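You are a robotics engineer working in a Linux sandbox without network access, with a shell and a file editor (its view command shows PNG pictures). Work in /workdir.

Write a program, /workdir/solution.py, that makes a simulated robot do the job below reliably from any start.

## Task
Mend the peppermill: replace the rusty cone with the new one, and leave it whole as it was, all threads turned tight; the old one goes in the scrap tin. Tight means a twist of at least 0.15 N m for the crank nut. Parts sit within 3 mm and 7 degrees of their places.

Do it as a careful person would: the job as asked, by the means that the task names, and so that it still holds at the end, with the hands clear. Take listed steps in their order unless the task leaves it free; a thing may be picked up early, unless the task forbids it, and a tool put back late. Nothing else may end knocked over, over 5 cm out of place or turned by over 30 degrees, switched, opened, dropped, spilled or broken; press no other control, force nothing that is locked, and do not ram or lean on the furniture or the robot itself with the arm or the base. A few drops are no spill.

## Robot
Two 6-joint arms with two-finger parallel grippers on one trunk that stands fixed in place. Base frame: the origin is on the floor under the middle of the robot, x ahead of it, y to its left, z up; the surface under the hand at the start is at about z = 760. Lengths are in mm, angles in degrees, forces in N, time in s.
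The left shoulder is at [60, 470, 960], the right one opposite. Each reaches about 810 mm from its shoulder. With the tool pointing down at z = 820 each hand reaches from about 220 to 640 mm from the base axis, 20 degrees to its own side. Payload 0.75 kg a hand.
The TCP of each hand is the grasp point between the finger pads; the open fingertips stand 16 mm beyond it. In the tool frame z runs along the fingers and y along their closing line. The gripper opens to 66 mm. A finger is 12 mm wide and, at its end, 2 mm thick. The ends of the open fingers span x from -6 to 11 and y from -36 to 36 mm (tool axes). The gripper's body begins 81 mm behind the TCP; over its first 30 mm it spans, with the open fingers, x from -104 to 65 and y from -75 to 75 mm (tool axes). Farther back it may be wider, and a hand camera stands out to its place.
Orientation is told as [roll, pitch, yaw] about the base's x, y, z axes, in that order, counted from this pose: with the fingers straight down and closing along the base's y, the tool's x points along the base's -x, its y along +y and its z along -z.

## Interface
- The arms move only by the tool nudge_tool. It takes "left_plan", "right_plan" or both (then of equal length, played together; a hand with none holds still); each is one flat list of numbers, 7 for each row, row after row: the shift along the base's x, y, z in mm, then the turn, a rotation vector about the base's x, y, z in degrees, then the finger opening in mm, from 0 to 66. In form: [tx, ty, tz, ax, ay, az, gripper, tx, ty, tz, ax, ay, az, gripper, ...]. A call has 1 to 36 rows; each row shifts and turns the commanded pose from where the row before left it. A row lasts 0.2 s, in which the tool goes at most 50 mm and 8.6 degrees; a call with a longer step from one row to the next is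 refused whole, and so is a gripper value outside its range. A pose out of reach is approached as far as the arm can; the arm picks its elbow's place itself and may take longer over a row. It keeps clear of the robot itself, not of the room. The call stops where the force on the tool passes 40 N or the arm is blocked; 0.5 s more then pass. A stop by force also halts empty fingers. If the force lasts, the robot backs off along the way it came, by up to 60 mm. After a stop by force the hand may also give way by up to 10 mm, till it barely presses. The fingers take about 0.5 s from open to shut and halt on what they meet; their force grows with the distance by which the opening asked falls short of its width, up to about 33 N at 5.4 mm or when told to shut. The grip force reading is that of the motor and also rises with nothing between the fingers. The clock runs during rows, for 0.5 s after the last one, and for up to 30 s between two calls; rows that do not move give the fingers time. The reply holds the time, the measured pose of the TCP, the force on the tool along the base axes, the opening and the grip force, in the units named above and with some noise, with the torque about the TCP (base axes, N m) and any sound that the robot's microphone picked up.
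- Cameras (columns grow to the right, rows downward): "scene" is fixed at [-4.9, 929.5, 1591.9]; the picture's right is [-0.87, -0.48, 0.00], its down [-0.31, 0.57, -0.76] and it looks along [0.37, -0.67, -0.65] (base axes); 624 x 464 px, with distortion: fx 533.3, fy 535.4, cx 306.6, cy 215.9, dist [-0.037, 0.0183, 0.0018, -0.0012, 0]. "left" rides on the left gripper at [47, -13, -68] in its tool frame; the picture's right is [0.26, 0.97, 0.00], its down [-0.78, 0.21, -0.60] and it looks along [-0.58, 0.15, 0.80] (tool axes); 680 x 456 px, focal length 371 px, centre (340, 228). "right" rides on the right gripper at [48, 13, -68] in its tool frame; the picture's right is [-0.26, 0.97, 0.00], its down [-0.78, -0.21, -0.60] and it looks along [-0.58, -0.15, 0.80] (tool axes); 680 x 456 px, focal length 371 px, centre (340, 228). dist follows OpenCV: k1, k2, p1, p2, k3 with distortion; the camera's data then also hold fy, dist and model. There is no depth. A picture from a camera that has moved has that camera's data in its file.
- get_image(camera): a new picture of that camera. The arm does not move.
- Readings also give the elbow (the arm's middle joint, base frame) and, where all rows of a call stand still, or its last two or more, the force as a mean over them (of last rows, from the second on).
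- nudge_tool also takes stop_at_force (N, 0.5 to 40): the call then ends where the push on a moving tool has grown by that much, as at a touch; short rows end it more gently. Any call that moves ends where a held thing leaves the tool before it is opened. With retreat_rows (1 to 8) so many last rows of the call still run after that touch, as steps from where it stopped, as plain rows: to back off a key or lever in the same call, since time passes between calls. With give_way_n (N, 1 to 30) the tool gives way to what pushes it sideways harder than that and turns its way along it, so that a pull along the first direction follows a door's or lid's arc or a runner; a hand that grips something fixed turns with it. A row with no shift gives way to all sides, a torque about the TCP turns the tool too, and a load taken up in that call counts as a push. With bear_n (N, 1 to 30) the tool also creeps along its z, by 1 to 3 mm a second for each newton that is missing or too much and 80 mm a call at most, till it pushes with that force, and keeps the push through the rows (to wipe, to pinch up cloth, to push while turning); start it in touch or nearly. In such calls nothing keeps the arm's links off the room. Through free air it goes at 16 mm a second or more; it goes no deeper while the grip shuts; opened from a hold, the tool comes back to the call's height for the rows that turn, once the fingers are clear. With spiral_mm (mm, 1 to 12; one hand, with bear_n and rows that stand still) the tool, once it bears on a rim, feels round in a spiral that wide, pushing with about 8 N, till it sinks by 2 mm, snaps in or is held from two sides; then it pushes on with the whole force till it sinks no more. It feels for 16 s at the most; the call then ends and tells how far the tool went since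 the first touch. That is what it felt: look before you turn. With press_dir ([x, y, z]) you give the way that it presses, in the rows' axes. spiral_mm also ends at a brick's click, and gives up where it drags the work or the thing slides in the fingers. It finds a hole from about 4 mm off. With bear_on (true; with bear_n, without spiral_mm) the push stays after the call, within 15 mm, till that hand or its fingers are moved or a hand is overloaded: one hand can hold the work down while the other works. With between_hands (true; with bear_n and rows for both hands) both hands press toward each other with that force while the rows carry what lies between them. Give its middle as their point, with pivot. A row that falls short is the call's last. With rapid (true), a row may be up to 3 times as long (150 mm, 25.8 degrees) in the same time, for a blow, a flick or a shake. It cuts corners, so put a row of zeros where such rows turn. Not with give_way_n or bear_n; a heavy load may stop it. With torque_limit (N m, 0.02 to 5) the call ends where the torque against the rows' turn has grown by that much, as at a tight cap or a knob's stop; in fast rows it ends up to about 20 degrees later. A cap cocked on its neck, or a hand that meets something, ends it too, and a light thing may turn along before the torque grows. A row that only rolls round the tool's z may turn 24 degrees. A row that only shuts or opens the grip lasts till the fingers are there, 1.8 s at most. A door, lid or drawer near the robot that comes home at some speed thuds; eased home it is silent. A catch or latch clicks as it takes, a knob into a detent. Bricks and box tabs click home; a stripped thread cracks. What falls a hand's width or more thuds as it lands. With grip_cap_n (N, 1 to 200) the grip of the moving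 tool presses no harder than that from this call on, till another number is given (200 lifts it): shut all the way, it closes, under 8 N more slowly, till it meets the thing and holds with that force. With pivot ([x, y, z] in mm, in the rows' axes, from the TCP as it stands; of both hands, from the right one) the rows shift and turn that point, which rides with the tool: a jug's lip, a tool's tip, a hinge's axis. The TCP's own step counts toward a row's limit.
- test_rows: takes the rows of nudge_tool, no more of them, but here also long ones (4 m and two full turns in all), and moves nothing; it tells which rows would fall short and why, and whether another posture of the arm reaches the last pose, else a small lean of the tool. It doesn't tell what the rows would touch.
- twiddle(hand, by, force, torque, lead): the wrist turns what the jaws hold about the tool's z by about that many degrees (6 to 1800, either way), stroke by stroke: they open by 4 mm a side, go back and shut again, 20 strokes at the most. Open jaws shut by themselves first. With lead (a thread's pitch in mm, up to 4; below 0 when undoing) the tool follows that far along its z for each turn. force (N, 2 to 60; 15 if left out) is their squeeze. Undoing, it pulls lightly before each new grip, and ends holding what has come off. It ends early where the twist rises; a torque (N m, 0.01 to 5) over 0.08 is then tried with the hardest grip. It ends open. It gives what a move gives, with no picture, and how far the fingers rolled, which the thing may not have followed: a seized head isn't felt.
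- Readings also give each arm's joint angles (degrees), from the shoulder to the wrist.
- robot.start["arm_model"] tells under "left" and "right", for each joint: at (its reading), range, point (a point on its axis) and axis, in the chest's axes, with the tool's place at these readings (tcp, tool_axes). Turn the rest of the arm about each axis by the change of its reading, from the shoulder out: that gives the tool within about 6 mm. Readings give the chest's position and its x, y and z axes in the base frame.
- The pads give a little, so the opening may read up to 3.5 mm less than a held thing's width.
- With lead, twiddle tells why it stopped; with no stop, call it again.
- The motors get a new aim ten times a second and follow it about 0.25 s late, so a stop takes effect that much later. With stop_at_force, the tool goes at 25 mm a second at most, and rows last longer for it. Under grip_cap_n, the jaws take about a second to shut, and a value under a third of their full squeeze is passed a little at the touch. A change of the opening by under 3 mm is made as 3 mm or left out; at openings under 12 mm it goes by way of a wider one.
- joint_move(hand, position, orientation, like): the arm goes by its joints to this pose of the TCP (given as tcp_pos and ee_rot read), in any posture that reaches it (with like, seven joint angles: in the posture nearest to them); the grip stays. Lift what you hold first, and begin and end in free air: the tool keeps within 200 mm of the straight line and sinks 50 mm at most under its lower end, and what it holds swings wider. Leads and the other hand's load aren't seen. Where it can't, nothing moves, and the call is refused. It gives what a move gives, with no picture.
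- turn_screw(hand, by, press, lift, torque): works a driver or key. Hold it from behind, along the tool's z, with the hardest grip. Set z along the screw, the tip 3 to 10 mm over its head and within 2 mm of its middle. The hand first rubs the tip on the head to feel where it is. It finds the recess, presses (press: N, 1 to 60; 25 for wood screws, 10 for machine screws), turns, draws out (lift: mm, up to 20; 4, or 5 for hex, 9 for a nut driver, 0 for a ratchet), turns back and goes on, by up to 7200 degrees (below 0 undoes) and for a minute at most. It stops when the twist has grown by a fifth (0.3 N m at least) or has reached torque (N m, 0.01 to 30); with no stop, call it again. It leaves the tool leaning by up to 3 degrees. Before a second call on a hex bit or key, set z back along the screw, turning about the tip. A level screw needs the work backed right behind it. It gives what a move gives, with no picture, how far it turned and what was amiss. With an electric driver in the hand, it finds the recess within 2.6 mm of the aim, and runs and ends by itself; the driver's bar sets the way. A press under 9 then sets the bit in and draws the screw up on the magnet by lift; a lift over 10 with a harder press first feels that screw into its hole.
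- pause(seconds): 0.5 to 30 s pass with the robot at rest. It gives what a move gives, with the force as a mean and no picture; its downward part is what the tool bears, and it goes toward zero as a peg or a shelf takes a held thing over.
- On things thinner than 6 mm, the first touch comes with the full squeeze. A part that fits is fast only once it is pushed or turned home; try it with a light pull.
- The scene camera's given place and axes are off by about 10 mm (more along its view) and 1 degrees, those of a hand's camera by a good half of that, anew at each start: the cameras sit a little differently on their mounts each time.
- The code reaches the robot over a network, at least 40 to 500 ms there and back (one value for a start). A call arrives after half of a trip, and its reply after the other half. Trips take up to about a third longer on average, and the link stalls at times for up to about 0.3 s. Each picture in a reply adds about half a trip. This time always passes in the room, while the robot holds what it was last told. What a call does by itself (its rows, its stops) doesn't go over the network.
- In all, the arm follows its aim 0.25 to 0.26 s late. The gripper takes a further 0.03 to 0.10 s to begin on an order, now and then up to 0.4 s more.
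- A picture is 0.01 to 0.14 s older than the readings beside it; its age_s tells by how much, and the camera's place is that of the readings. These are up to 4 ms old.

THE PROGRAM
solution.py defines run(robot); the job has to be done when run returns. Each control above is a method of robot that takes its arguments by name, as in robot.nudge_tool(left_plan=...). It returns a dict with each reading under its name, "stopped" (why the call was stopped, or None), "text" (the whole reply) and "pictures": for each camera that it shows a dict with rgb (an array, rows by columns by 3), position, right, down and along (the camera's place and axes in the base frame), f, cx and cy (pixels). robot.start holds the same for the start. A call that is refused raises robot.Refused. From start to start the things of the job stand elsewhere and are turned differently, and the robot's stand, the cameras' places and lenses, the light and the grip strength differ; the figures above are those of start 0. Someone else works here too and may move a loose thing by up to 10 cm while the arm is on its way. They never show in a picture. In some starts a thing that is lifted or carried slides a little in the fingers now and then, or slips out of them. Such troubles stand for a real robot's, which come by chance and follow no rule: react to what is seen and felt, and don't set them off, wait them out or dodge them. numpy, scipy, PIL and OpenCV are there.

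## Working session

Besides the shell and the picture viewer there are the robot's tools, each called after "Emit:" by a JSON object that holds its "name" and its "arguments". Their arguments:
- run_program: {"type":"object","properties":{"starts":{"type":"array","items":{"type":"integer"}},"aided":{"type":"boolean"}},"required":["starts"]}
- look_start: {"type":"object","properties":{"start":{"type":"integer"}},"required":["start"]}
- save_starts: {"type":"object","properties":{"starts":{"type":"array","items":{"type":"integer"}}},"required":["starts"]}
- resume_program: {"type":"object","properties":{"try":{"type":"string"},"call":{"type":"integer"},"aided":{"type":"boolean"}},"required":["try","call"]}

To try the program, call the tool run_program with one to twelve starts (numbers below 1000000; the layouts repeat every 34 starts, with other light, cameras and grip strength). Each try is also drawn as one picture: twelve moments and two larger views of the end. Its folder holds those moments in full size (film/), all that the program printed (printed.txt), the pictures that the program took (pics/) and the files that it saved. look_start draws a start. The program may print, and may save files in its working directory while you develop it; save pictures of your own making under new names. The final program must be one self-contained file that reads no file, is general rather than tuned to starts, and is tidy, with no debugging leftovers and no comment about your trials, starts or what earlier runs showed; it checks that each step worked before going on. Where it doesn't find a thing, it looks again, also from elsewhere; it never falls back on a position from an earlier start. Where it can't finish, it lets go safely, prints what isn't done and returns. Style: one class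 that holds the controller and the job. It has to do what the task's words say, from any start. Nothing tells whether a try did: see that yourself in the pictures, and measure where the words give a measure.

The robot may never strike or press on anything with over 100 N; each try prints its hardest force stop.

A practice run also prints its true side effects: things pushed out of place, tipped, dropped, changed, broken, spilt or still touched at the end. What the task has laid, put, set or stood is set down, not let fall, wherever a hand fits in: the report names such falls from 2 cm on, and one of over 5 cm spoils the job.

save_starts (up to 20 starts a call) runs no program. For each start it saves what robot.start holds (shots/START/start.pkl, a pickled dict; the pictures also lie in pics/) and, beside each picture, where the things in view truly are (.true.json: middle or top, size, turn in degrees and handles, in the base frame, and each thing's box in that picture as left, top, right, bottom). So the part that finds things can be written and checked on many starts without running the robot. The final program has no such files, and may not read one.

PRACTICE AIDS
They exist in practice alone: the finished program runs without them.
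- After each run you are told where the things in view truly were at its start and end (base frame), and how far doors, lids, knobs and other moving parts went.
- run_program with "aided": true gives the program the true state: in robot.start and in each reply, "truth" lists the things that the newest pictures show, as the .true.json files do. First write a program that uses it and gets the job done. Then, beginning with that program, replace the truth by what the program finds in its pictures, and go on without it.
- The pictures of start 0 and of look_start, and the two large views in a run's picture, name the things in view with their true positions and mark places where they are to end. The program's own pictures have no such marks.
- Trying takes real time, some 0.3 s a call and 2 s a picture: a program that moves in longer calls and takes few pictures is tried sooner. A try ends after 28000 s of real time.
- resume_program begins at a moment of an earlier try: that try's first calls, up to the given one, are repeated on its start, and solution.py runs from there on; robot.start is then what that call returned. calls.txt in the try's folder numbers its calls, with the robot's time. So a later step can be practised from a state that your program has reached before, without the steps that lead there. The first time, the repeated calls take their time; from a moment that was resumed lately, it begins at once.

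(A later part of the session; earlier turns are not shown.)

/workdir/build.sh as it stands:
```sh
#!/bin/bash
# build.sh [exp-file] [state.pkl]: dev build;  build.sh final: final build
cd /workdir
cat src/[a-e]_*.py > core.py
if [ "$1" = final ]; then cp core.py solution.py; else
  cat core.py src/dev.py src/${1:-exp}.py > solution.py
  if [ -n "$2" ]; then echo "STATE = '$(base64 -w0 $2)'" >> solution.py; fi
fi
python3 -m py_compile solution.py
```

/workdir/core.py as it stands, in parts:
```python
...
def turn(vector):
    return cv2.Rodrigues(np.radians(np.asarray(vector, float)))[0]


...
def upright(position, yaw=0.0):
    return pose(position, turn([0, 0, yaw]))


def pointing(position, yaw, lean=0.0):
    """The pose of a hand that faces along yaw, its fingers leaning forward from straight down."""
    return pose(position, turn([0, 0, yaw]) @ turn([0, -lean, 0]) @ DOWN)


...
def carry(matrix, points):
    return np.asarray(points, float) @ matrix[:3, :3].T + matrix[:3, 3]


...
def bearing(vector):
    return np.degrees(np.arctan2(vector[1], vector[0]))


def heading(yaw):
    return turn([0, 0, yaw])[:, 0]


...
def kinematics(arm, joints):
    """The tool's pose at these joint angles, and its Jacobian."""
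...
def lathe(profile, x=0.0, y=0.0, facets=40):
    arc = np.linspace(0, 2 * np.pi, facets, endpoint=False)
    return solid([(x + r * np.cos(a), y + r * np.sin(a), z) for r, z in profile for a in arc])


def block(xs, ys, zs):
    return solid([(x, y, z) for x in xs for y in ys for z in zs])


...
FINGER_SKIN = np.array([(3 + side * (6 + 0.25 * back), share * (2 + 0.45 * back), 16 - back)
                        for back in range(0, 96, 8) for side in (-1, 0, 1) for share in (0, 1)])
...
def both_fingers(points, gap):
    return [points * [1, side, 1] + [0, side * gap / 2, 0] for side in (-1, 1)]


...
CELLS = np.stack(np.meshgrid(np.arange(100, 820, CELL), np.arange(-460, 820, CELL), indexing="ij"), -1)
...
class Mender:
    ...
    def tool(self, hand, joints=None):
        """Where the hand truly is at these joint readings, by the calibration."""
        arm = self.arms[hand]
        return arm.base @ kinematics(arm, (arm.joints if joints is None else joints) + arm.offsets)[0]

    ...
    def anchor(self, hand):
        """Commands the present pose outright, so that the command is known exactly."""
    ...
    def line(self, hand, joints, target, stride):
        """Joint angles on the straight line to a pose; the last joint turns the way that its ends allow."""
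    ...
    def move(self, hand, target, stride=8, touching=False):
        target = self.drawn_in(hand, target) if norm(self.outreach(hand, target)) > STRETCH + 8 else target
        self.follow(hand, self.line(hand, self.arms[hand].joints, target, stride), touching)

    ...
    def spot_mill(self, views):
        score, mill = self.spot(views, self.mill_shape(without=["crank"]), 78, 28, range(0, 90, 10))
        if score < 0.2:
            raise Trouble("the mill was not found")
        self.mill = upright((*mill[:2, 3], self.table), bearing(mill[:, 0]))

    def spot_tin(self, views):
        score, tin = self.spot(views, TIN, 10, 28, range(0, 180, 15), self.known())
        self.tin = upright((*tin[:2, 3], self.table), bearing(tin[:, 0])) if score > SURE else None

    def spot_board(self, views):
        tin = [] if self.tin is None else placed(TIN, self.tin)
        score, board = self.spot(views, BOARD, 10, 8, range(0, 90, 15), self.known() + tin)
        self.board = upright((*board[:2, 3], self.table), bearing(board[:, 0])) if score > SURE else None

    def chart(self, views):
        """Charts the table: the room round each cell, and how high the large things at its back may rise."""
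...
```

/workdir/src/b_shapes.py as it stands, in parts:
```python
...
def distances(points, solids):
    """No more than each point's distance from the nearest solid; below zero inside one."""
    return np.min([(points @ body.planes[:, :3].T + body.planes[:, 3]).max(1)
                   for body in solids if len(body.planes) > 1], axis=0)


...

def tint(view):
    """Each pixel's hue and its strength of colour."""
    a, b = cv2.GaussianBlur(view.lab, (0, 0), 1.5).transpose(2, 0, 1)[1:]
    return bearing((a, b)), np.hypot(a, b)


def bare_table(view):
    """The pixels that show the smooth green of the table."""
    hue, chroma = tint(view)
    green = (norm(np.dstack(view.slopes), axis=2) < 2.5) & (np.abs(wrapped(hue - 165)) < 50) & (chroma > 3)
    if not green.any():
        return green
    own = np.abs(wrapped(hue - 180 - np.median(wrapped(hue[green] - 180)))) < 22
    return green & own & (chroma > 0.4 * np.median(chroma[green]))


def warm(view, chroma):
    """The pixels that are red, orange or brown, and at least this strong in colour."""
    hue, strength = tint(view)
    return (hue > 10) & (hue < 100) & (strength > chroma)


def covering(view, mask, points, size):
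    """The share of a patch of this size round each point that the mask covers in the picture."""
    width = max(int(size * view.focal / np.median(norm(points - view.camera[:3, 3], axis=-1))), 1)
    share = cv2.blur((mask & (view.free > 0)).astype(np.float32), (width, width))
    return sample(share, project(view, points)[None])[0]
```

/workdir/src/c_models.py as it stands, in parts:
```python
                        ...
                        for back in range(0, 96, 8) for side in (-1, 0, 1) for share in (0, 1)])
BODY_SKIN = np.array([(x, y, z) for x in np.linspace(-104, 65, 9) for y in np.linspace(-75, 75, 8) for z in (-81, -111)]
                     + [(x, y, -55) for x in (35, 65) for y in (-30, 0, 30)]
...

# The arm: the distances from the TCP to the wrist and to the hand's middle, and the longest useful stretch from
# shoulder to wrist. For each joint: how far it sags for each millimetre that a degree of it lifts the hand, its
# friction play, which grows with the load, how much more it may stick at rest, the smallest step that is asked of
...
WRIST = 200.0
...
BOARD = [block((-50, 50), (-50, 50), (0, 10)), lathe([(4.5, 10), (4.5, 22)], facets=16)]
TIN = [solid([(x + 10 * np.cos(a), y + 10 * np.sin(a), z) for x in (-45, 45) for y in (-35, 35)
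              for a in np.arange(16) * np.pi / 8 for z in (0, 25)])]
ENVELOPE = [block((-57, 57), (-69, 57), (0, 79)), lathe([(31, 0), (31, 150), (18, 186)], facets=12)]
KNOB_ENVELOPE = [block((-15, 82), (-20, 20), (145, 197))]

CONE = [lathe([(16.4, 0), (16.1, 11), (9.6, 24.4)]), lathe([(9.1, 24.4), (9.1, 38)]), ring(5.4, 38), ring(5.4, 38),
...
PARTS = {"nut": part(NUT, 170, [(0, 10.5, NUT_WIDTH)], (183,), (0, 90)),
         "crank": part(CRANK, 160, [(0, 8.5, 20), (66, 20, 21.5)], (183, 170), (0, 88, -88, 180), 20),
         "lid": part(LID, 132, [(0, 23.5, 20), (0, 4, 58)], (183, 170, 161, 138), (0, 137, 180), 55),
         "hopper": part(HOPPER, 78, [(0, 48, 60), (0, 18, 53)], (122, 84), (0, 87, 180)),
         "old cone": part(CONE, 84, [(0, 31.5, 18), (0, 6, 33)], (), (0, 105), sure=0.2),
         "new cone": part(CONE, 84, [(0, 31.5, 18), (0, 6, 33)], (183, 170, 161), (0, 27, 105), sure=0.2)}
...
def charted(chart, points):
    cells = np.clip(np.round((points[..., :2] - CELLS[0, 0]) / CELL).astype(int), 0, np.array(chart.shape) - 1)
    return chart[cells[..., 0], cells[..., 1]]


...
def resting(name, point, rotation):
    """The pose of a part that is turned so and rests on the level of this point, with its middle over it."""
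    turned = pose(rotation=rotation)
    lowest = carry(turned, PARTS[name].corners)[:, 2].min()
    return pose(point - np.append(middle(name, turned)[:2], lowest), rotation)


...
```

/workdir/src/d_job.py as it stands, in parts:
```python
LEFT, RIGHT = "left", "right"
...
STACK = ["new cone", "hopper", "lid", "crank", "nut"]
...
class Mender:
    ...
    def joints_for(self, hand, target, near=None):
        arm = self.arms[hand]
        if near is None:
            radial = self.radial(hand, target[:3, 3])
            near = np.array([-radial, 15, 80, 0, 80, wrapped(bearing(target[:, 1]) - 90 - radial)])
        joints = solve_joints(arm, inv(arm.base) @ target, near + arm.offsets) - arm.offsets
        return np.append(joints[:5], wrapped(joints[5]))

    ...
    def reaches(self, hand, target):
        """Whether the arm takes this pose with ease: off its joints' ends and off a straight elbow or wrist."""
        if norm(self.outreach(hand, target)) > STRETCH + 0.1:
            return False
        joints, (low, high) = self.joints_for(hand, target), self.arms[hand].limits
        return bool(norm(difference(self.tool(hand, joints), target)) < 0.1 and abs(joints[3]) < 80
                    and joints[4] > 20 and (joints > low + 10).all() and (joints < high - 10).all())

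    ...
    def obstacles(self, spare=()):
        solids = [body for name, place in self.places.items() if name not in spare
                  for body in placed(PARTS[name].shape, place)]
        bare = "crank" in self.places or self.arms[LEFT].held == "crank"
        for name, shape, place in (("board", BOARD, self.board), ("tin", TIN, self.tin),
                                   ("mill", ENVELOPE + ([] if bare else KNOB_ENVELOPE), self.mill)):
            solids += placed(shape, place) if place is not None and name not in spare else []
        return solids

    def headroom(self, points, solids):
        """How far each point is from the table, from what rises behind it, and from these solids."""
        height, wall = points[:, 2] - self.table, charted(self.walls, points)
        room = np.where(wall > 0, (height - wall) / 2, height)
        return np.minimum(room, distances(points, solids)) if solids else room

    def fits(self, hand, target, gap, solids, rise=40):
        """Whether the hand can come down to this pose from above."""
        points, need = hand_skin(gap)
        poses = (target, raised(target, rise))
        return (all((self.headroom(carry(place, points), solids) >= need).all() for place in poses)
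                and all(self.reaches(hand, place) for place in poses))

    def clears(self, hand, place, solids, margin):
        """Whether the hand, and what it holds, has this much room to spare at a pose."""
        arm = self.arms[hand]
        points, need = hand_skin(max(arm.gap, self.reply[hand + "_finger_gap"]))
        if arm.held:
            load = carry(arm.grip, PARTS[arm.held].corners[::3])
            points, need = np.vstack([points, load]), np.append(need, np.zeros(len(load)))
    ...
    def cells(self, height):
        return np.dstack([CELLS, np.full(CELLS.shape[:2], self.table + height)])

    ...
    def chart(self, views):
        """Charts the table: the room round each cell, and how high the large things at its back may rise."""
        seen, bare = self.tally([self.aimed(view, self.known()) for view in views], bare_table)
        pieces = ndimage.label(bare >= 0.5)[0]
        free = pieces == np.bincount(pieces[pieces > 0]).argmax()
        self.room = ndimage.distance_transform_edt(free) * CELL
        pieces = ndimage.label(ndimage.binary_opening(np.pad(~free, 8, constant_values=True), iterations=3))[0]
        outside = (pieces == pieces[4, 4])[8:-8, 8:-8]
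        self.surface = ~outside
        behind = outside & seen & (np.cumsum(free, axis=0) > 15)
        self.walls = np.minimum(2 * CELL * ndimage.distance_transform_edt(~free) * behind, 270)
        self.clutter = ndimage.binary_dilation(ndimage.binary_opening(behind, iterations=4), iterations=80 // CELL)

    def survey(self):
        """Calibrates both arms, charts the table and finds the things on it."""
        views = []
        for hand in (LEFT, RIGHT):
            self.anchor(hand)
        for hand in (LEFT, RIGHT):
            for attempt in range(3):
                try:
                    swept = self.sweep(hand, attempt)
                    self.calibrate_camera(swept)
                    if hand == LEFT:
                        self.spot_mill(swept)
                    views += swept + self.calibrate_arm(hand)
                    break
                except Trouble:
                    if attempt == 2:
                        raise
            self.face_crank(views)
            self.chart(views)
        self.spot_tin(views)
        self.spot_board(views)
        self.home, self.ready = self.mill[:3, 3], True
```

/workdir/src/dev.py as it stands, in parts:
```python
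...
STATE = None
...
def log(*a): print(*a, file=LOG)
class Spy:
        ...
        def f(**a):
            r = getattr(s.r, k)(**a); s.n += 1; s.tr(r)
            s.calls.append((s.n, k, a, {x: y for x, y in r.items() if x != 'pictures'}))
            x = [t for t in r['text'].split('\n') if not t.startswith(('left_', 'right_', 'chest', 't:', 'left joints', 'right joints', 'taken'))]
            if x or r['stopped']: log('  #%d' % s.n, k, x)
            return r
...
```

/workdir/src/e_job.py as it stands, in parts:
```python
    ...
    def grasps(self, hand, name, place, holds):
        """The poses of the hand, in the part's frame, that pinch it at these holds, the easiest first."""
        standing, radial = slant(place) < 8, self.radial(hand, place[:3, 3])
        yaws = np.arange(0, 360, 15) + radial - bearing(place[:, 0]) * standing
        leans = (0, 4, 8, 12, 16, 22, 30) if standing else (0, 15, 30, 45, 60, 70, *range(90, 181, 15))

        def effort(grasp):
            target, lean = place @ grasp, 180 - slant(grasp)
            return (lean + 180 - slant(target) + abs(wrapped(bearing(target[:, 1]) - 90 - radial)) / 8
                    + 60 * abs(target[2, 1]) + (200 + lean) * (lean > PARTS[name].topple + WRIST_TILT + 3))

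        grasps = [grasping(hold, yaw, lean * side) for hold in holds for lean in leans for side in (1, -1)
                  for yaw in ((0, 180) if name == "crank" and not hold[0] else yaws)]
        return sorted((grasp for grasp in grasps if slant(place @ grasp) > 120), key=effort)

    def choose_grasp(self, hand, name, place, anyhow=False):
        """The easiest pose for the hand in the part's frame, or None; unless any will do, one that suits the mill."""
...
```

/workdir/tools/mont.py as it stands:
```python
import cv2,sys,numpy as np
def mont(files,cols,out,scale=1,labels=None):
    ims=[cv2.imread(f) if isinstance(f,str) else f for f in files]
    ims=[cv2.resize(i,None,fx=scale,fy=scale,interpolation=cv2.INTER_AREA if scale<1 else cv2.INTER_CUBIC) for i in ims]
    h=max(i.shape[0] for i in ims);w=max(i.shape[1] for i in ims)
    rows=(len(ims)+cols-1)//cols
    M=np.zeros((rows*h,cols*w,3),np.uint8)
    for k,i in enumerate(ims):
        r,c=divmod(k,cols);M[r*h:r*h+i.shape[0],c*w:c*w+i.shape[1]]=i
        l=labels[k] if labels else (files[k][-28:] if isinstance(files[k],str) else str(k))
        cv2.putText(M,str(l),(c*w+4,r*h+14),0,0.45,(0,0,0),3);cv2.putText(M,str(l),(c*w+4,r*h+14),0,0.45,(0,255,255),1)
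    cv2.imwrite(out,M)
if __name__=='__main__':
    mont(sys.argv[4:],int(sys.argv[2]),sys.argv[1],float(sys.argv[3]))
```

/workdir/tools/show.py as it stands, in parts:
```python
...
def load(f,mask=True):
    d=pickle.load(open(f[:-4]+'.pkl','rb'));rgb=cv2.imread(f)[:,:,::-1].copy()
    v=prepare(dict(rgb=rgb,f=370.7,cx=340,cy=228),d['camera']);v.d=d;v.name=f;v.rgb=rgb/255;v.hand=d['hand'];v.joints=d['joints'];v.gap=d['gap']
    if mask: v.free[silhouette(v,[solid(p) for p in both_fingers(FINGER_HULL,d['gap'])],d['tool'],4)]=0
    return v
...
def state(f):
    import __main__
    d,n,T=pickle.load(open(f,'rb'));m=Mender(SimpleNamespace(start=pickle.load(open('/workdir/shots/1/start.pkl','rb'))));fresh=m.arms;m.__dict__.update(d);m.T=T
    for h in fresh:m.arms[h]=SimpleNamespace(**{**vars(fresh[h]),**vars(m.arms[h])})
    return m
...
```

View /workdir/v/a.png

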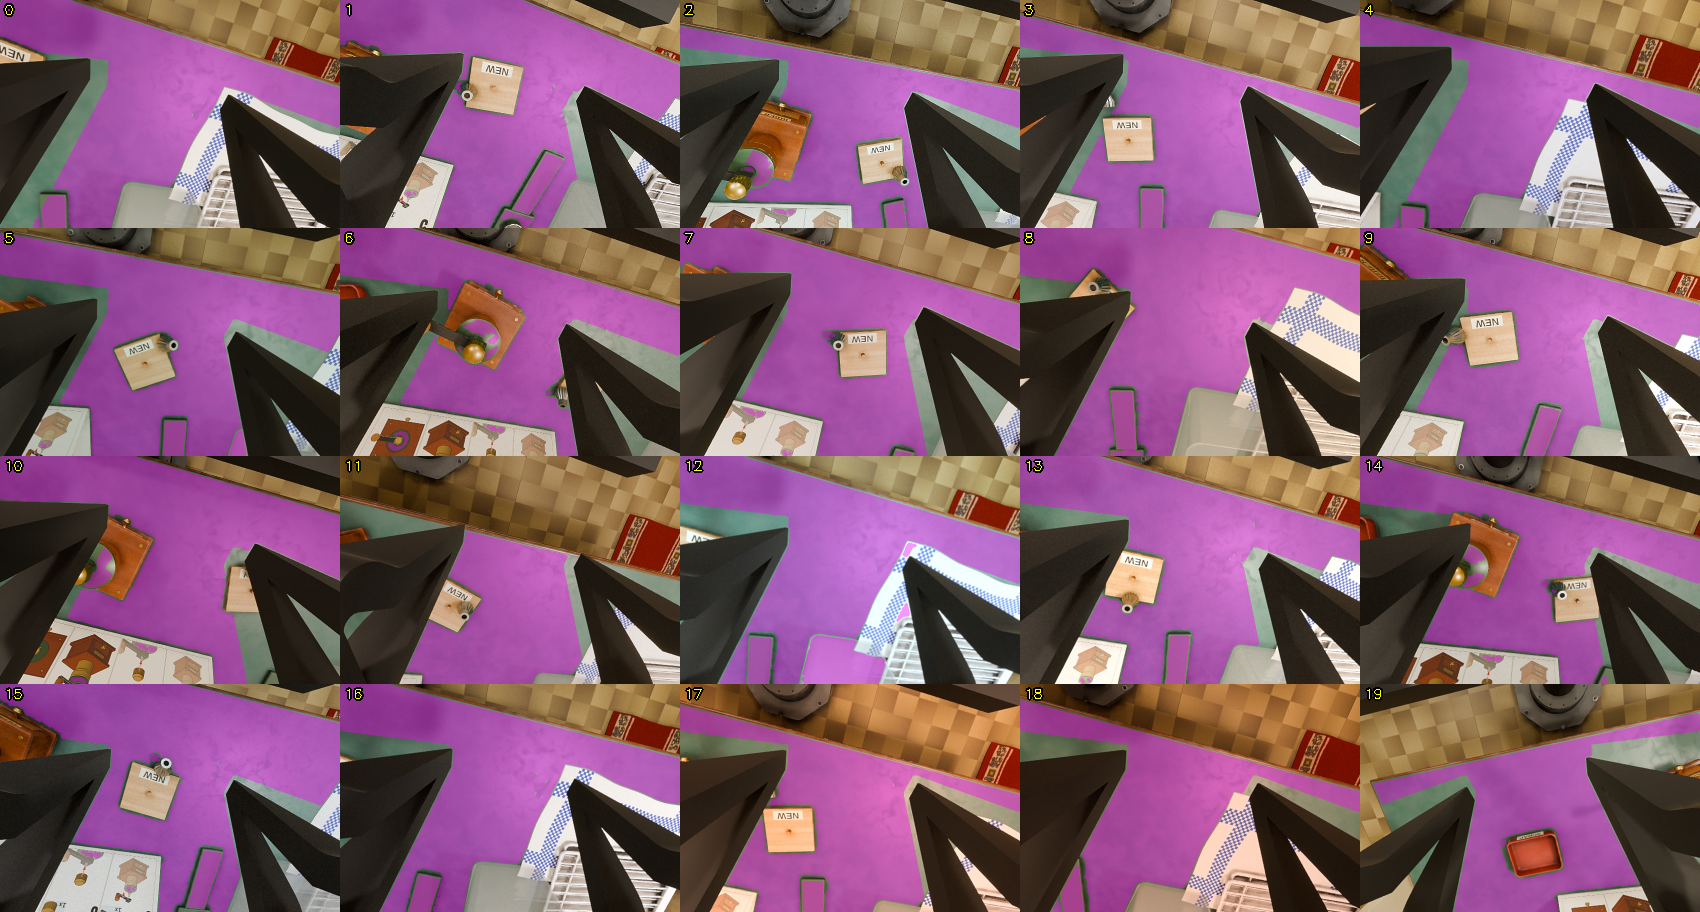

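```bash
cd /workdir && python3 - <<'E'
p='src/b_shapes.py'; s=open(p).read()
i=s.index('def tint('); j=s.index('def covering(')
s=s[:i]+'''def bare_table(view):
    """The pixels of the table: the largest smooth green patch, glare and all, and the patches of like colour."""
    slope = norm(np.dstack(view.slopes), axis=2)
    smooth = ndimage.binary_opening((slope < max(2, 3 * np.median(slope))) & (view.free > 0), iterations=3)
    patches, count = ndimage.label(smooth)
    labels = np.arange(count + 1)
    green = ndimage.sum(smooth & (view.lab[..., 1] < -4), patches, labels)
    colours = np.transpose([ndimage.mean(view.lab[..., channel], patches, labels) for channel in (1, 2)])
    return smooth & (norm(colours - colours[green.argmax()], axis=1) < 4)[patches]


def warm(view, chroma):
    """The pixels that are red, orange or brown, and at least this strong in colour."""
    a, b = cv2.GaussianBlur(view.lab, (0, 0), 1.5).transpose(2, 0, 1)[1:]
    return (np.abs(bearing((a, b)) - 60) < 50) & (np.hypot(a, b) > chroma) & ~bare_table(view)


'''+s[j:]
open(p,'w').write(s)
E
./build.sh; cat > tools/ch2.py <<'E'
from show import *
import time
runs=sys.argv[1:]
ims=[]
for run in runs:
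    ns=sorted(int(f.split('_')[-1][:-4]) for f in glob.glob(run+'/state_*.pkl'))
    m=state(run+'/state_%d.pkl'%ns[0]); T={}
    for n,k,a,r in pickle.load(open(run+'/calls.pkl','rb'))[:300]:
        for t in r.get('truth',[]): T.setdefault(t['name'],t)
    vs=[load(f) for f in sorted(glob.glob(run+'/v*.png')) if int(f[-7:-4])<=ns[0]]
    old=m.board,m.tin; t0=time.time()
    m.chart(vs); m.board=m.tin=None; m.spot_tin(vs); m.spot_board(vs)
    mill=m.mill; m.spot_mill(vs[:4]); d=norm((m.mill-mill)[:2,3]); m.mill=mill
    print(run[5:],*['-' if a is None or b is None else '%.0f'%norm(a[:2,3]-b[:2,3]) for a,b in zip(old,(m.board,m.tin))],'mill %.0f'%d,'slope %.2f'%max(np.median(norm(np.dstack(v.slopes),axis=2)) for v in vs),'%.0fs'%(time.time()-t0),end='; ',flush=True)
    im=np.dstack([np.clip(m.room*3,0,255),np.clip(m.room*3,0,255)+0*m.room,m.walls*.9]).astype(np.uint8); im[~m.surface&(m.walls==0)]=(70,0,0)
    im=cv2.resize(im,None,fx=4/3,fy=4/3,interpolation=0)
    for t in T.values():
        if 'size' in t and 'yaw' in t and 'centre' in t:
            R=turn([0,0,t['yaw']])[:2,:2];z=np.array(t['size'][:2])/2
            cv2.polylines(im,[np.array([((R@(z*k)+t['centre'][:2]-CELLS[0,0])/3)[::-1] for k in((1,1),(1,-1),(-1,-1),(-1,1))]).astype(int)],True,(255,0,255))
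    ims.append(im[::-1,::-1].copy())
mont(ims,4,'v/a.png',1,[r[9:] for r in runs])
E
timeout 570 python3 tools/ch2.py runs/035_start* runs/034_start{9,12,15,16} runs/032_start{0,2,10,4}
```

```text
035_start17 0 0 mill 1 slope 0.66 8s; 035_start18 0 0 mill 3 slope 0.59 6s; 035_start19 2 0 mill 0 slope 0.64 9s; 035_start20 0 0 mill 2 slope 0.88 9s; 035_start21 0 0 mill 0 slope 0.74 8s; 035_start22 0 0 mill 1 slope 0.92 8s; 035_start23 0 0 mill 2 slope 0.65 7s; 035_start38 0 0 mill 1 slope 0.50 12s; 034_start9 0 0 mill 1 slope 0.90 8s; 034_start12 0 0 mill 1 slope 0.90 10s; 034_start15 0 0 mill 1 slope 0.65 8s; 034_start16 0 0 mill 0 slope 0.84 8s; 032_start0 0 0 mill 2 slope 0.57 8s; 032_start2 0 0 mill 4 slope 0.76 8s; 032_start10 0 0 mill 1 slope 0.86 9s; 032_start4 0 0 mill 1 slope 0.84 8s; 
```

View /workdir/v/a.png

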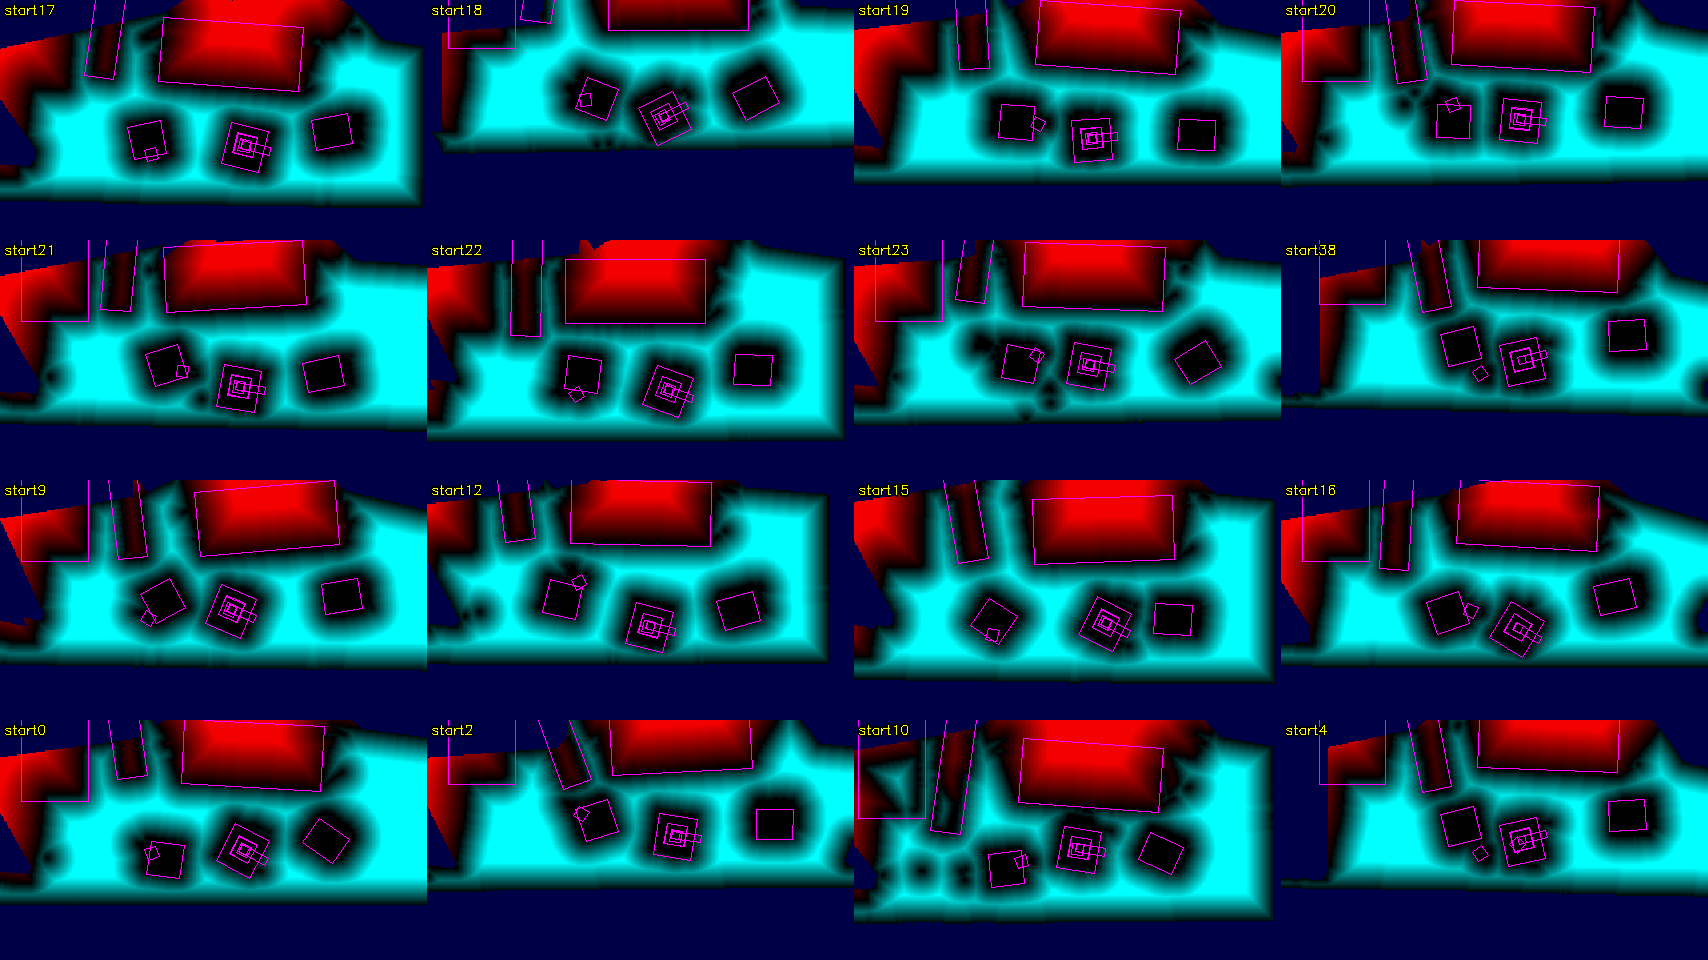

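```bash
cd /workdir && python3 - <<'E'
p='src/b_shapes.py'; s=open(p).read()
a='    return smooth & (norm(colours - colours[green.argmax()], axis=1) < 4)[patches]\n'
assert a in s
s=s.replace(a,'''    table = smooth & (norm(colours - colours[green.argmax()], axis=1) < 4)[patches]
    return table | ndimage.binary_closing(table, iterations=5)
''')
open(p,'w').write(s)
p='src/d_job.py'; s=open(p).read()
a='''        pieces = ndimage.label(ndimage.binary_opening(np.pad(~free, 8, constant_values=True), iterations=3))[0]
'''
assert a in s
s=s.replace(a,'''        foreign = ~free & (distances(self.cells(5).reshape(-1, 3), self.obstacles()) > 22).reshape(free.shape)
        pieces = ndimage.label(ndimage.binary_opening(np.pad(foreign, 8, constant_values=True), iterations=3))[0]
''')
a='''        self.spot_board(views)
        self.home'''
assert a in s
s=s.replace(a,'''        self.spot_board(views)
        self.chart(views)
        self.home''')
open(p,'w').write(s)
E
./build.sh; ls runs/035_start22/film | head -20; python3 -c "
import cv2;print(cv2.imread('runs/035_start22/film.png').shape)"
```

```text
00_0s.png
01_40s.png
02_84s.png
03_144s.png
04_204s.png
05_295s.png
06_422s.png
07_583s.png
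08_803s.png
09_942s.png
10_1106s.png
11_1242s.png
(1000, 1280, 3)
```

```bash
cd /workdir && python3 - <<'E'
import sys; sys.path.insert(0,'tools')
from mont import mont
import cv2,glob
fs=sorted(glob.glob('runs/035_start22/film/*.png'))
print(cv2.imread(fs[0]).shape)
mont([fs[k] for k in (4,5,6,7)],2,'v/a.png',1.3)
E
```

```text
(400, 640, 3)
```

View /workdir/v/a.png

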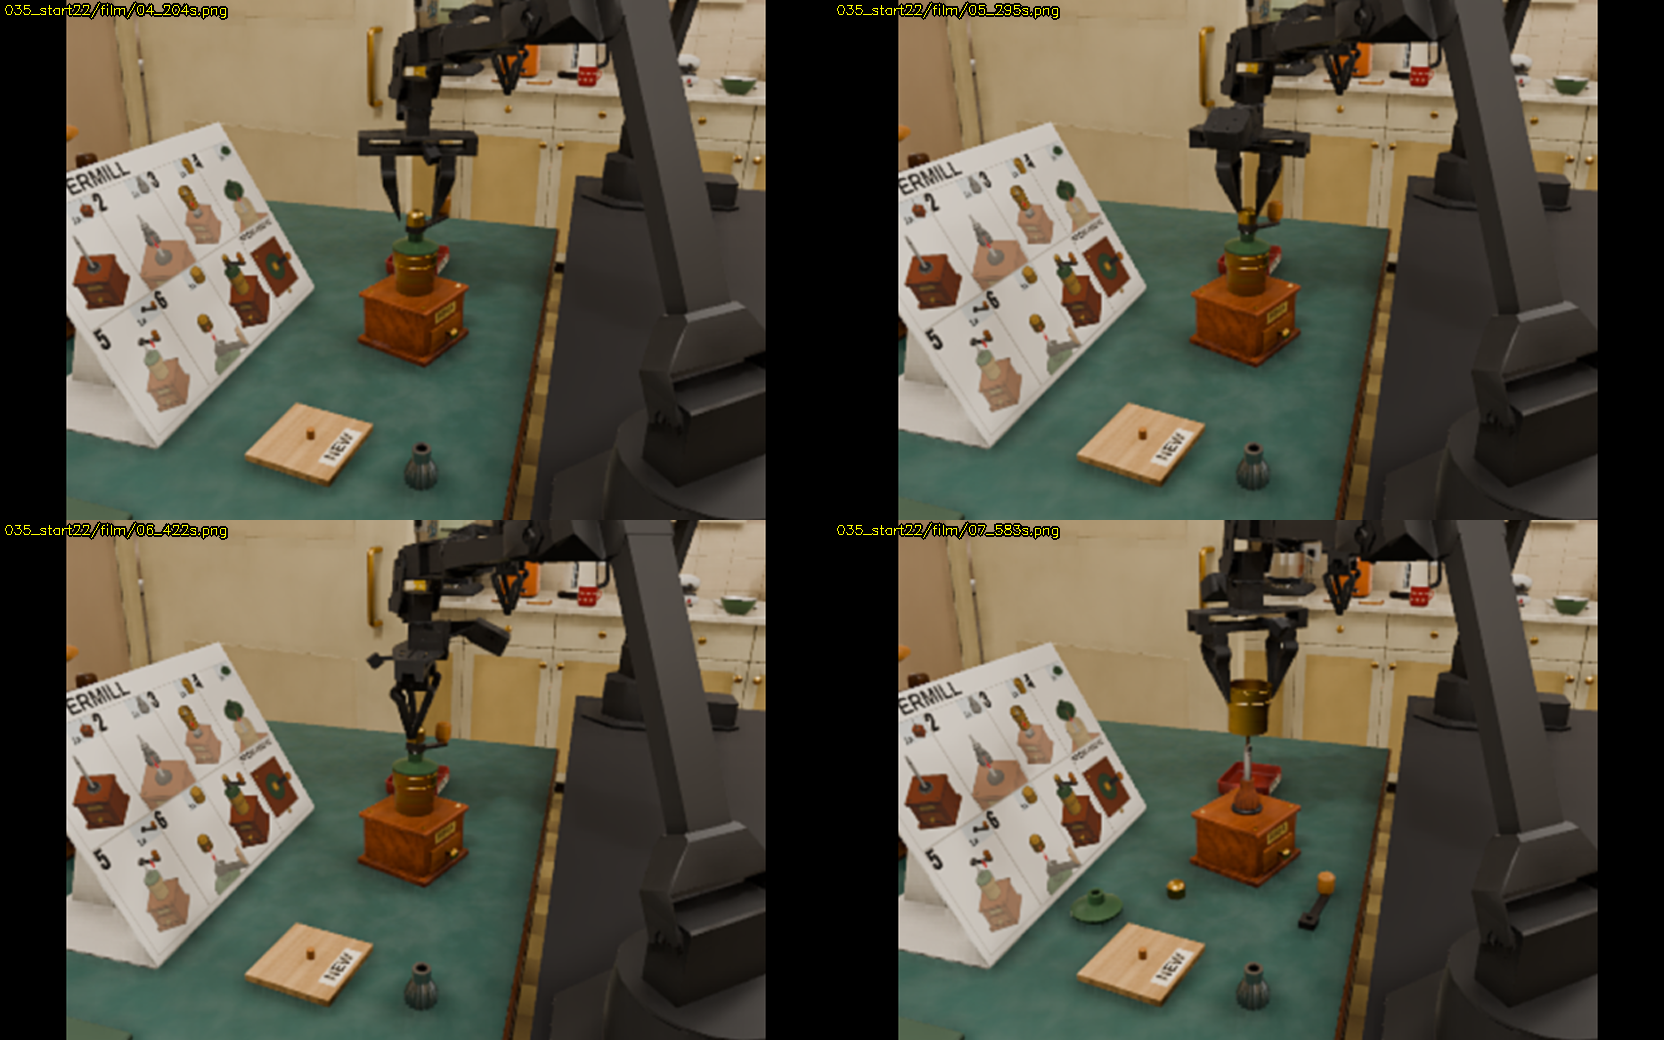

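```bash
cd /workdir && cat > src/exp_hand.py <<'E'
def exp(m, L):
    out = []
    for h in ('left', 'right'): m.anchor(h)
    m.move('left', pointing((330, 480, 1080), 0), 30)
    for yaw, lean in ((0, 0), (-60, 0), (-120, 0), (45, 0), (120, 0), (120, 60), (30, 60), (-60, -50)):
        try: m.move('left', pointing((330, 480, 1080), yaw, lean), 30)
        except Trouble as t: log(t)
        p = m.robot.get_image(camera='scene')['pictures']['scene']
        out.append((p, m.tool('left')))
    pickle.dump(out, open('hand.pkl', 'wb'))
E
./build.sh exp_hand
```

```text
(no output)
```

Emit:
{"name": "run_program", "arguments": {"starts": [0], "aided": true}}

```text
start 0: the program ran to its end; ended at 38 s after 19 calls; force stops 0; side effects: none; picture: runs/036_start0/film.png
truly, at the start (base frame, mm): peppermill middle [426.0, 93.0, 851.0], turned -118.0 degrees; new cone middle [420.0, 365.0, 789.0], turned -161.0 degrees; brass hopper middle [431.0, 90.0, 868.0], turned -118.0 degrees; hopper lid middle [431.0, 90.0, 906.0], turned -118.0 degrees; mill crank middle [415.0, 60.0, 938.0], turned -118.0 degrees; crank nut middle [431.0, 90.0, 940.0], turned -118.0 degrees; scrap top [457.0, -158.0, 764.0], turned -125.0 degrees; scrap tin middle [457.0, -158.0, 772.0], turned -125.0 degrees; tea towel middle [500.0, 909.0, 761.0], its own corners [[375.0, 1145.0, 761.0], [326.0, 725.0, 761.0], [617.0, 682.0, 767.0], [668.0, 1099.0, 761.0]], 100% lying open
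truly, at the end (base frame, mm): peppermill middle [426.0, 93.0, 851.0], turned -118.0 degrees; new cone middle [420.0, 365.0, 789.0], turned -161.0 degrees; brass hopper middle [431.0, 90.0, 868.0], turned -118.0 degrees; hopper lid middle [431.0, 90.0, 906.0], turned -118.0 degrees; mill crank middle [415.0, 60.0, 938.0], turned -118.0 degrees; crank nut middle [431.0, 90.0, 940.0], turned -118.0 degrees; scrap top [457.0, -158.0, 764.0], turned -125.0 degrees; spares board middle [400.0, 325.0, 771.0], turned -98.0 degrees; scrap tin middle [457.0, -158.0, 772.0], turned -125.0 degrees
```

```bash
cd /workdir && ./build.sh; cat > tools/hand.py <<'E'
from show import *
out=pickle.load(open('runs/036_start0/hand.pkl','rb'))
B=eval(sys.argv[1]); ims=[]
for p,tool in out:
    R=np.array([p['right'],p['down'],p['along']]); o=np.array(p['position'])
    def pr(x): c=(carry(tool,x)-o)@R.T; return c[...,:2]/c[...,2:]*p['f']+[p['cx']-.5,p['cy']-.5]
    c=pr(np.array([-15,0,-70.])).astype(int); k=2.2
    im=np.pad((255*(np.array(p['rgb'])[:,:,::-1]/255)**.45).astype(np.uint8),((100,100),(100,100),(0,0)))[c[1]:c[1]+200,c[0]:c[0]+200]
    im=cv2.resize(im,None,fx=k,fy=k,interpolation=cv2.INTER_CUBIC)
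    for j,b in enumerate(B):
        for e in block(*b).ends:
            q=((pr(e)-c+100.5)*k).astype(int); cv2.line(im,tuple(map(int,q[0])),tuple(map(int,q[1])),[(0,255,255),(255,0,255),(0,255,0),(0,0,255)][j],1)
    for f in both_fingers(FINGER_SKIN[:6],66):
        for q in ((pr(f)-c+100.5)*k).astype(int): cv2.circle(im,tuple(map(int,q)),1,(0,0,255),-1)
    ims.append(im)
mont(ims,4,'v/a.png')
E
python3 tools/hand.py "[((-25,25),(-75,75),(-115,-81)),((-104,-30),(-30,30),(-150,-95)),((30,65),(-28,4),(-92,-60))]"
```

```text
(no output)
```

View /workdir/v/a.png

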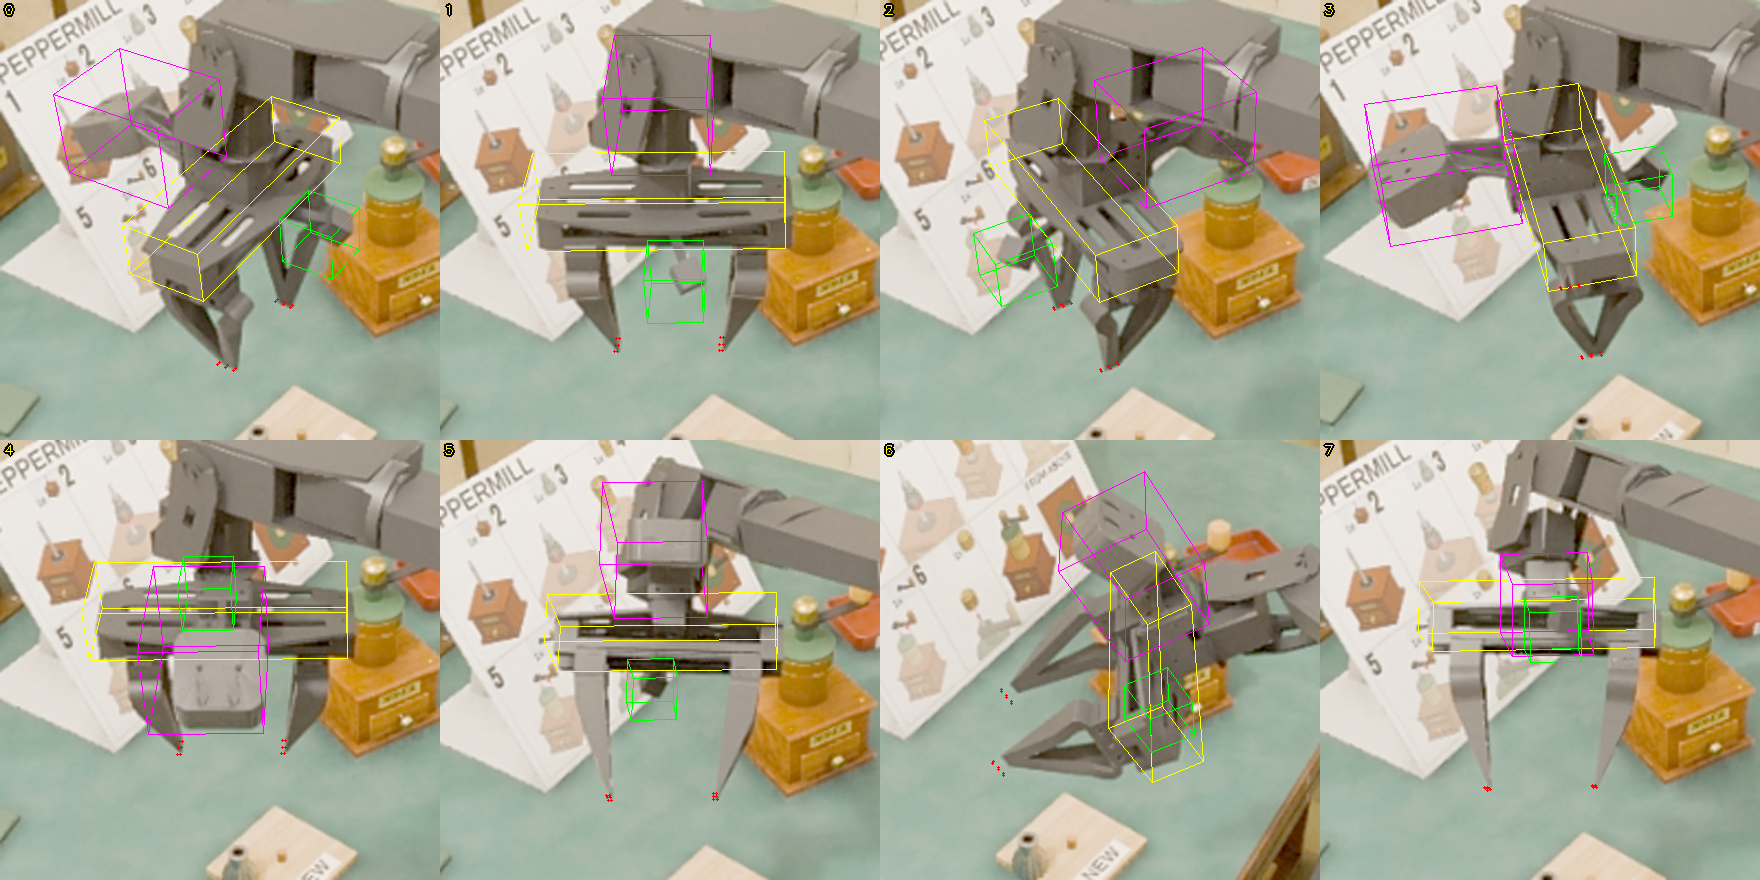

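```bash
cd /workdir && python3 - <<'E'
def rep(a,b):
    global s
    assert s.count(a)==1,(a,s.count(a)); s=s.replace(a,b)
p='src/c_models.py'; s=open(p).read()
i=s.index('BODY_SKIN = '); j=s.index('\n# The arm:')
s=s[:i]+'''BODY_SKIN = np.array([*product((-27, 0, 27), np.linspace(-75, 75, 8), (-81, -112)),
                      *product((-104, -80, -55), (-28, 0, 28), (-88, -112, -135)),
                      *product((40, 65), (-26, 0, 26), (-58, -85)),
                      *((*38 * heading(yaw)[:2], z) for yaw in range(0, 360, 45) for z in range(-230, -130, 30))])
'''+s[j:]
rep('''ENVELOPE = [block((-57, 57), (-69, 57), (0, 79)), lathe([(31, 0), (31, 150), (18, 186)], facets=12)]
KNOB_ENVELOPE = [block((-15, 82), (-20, 20), (145, 197))]
''','''ENVELOPES = {"base": [block((-57, 57), (-57, 57), (0, 79)), block((-8, 8), (-69, 0), (0, 79)),
                      lathe([(24, 0), (14, 190)], facets=12)],
             "hopper": [lathe([(32, 0), (32, 145), (14, 162)], facets=12)],
             "crank": [block((-15, 82), (-20, 20), (145, 197))]}
''')
open(p,'w').write(s)
p='src/d_job.py'; s=open(p).read()
rep('''        bare = "crank" in self.places or self.arms[LEFT].held == "crank"
        for name, shape, place in (("board", BOARD, self.board), ("tin", TIN, self.tin),
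                                   ("mill", ENVELOPE + ([] if bare else KNOB_ENVELOPE), self.mill)):
''','''        mill = [body for name, shape in ENVELOPES.items() for body in shape
                if name not in self.places and name != self.arms[LEFT].held]
        for name, shape, place in (("board", BOARD, self.board), ("tin", TIN, self.tin), ("mill", mill, self.mill)):
''')
rep('''        return (all((self.headroom(carry(place, points), solids) >= need).all() for place in poses)
                and all(self.reaches(hand, place) for place in poses))
''','''        return (all((self.headroom(carry(place, points), solids) >= need).all() for place in poses)
                and all(self.reaches(hand, place) for place in poses)
                and self.headroom(self.forearm(hand, target), solids).min() > 32)

    def forearm(self, hand, target):
        """Points on the forearm's axis."""
        axis = kinematics(self.arms[hand], self.joints_for(hand, target))[1][3:, 3]
        return carry(target, (0, 0, -WRIST)) - np.arange(0, 250, 20)[:, None] * axis
''')
open(p,'w').write(s)
p='src/e_job.py'; s=open(p).read()
rep("(0, 4, 8, 12, 16, 22, 30) if standing","(0, 4, 8, 12, 16, 22, 30, 38, 46) if standing")
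open(p,'w').write(s)
E
./build.sh; cat > tools/map.py <<'E'
# map.py STATE fitted(0/1) name tilt ... : where can a part be grasped
from show import *
import time
f=sys.argv[1]; m=state(f); m.places={}; 
A=m.arms['left']; t=pointing((400,300,800),-20); print(m.forearm('left',t)[[0,-1]])
ims=[];rng=np.random.default_rng(0)
for spec in sys.argv[2:]:
    name,tilt=spec.split(':'); tilt=int(tilt)
    far=upright((300,900,m.table))
    m.places={k:far for k in STACK[STACK.index(name):]}
    im=np.dstack([np.clip(m.room*1,0,60)]*2+[m.walls*.9]).astype(np.uint8); im=cv2.resize(im,None,fx=3,fy=3,interpolation=0); n=np.zeros(3,int)
    for p in m.cells(0)[::5,::5][m.room[::5,::5]>6]:
        if norm(p[:2]-m.mill[:2,3])>300 or p[1]<40: continue
        pl=resting(name,p,turn([0,0,rng.uniform(0,360)])@turn([tilt,0,0]))
        if distances(carry(pl,PARTS[name].corners),m.obstacles()).min()<5 or charted(m.room,carry(pl,PARTS[name].corners)).min()<4: continue
        k=0 if m.choose_grasp('left',name,pl) is not None else 1 if m.choose_grasp('left',name,pl,True) is not None else 2; n[k]+=1
        cv2.circle(im,tuple(int(x) for x in((p[:2]-CELLS[0,0])*3/4)[::-1]),4,[(0,255,0),(0,255,255),(0,0,255)][k],-1)
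    print(spec,n,flush=True); ims.append(im[::-1,::-1][60:,150:650].copy())
mont(ims,3,'v/a.png',1,sys.argv[2:])
E
timeout 570 python3 tools/map.py runs/035_start22/state_490.pkl nut:0 "new cone:0" "new cone:105" crank:0 lid:0 hopper:0
```

```text
[[ 400.    300.   1000.  ]
 [ 550.31  224.77  828.69]]
nut:0 [ 85   0 100]
new cone:0 [174   0   2]
```

View /workdir/v/a.png

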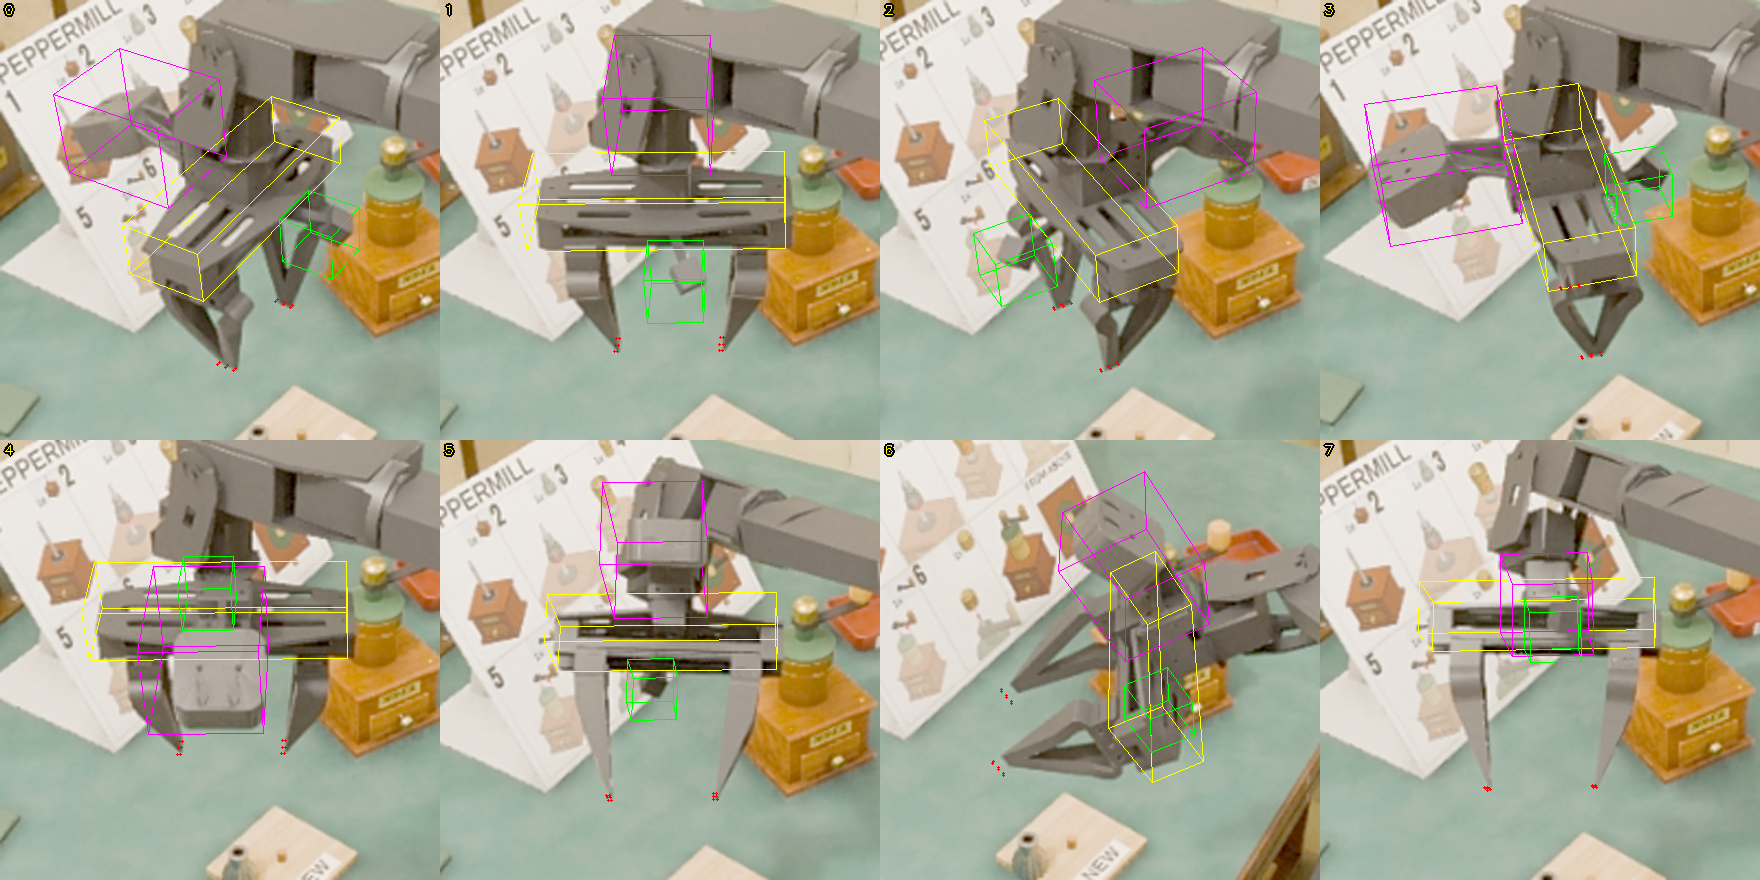

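```bash
cd /workdir && sed -i 's/-WRIST)) - np.arange(0, 250, 20)/-WRIST)) + np.arange(0, 250, 20)/' src/d_job.py && ./build.sh && time timeout 570 python3 tools/map.py runs/035_start22/state_490.pkl nut:0 "new cone:0" "new cone:105" crank:0 lid:0 hopper:0
```

```text
[[ 400.    300.   1000.  ]
 [ 249.69  375.23 1171.31]]
nut:0 [175   0  10]
new cone:0 [176   0   0]
new cone:105 [171   0   1]
crank:0 [120   6   0]
lid:0 [112   0   0]
hopper:0 [119   0   0]
real	0m54.390s
user	0m54.372s
sys	0m0.092s
```

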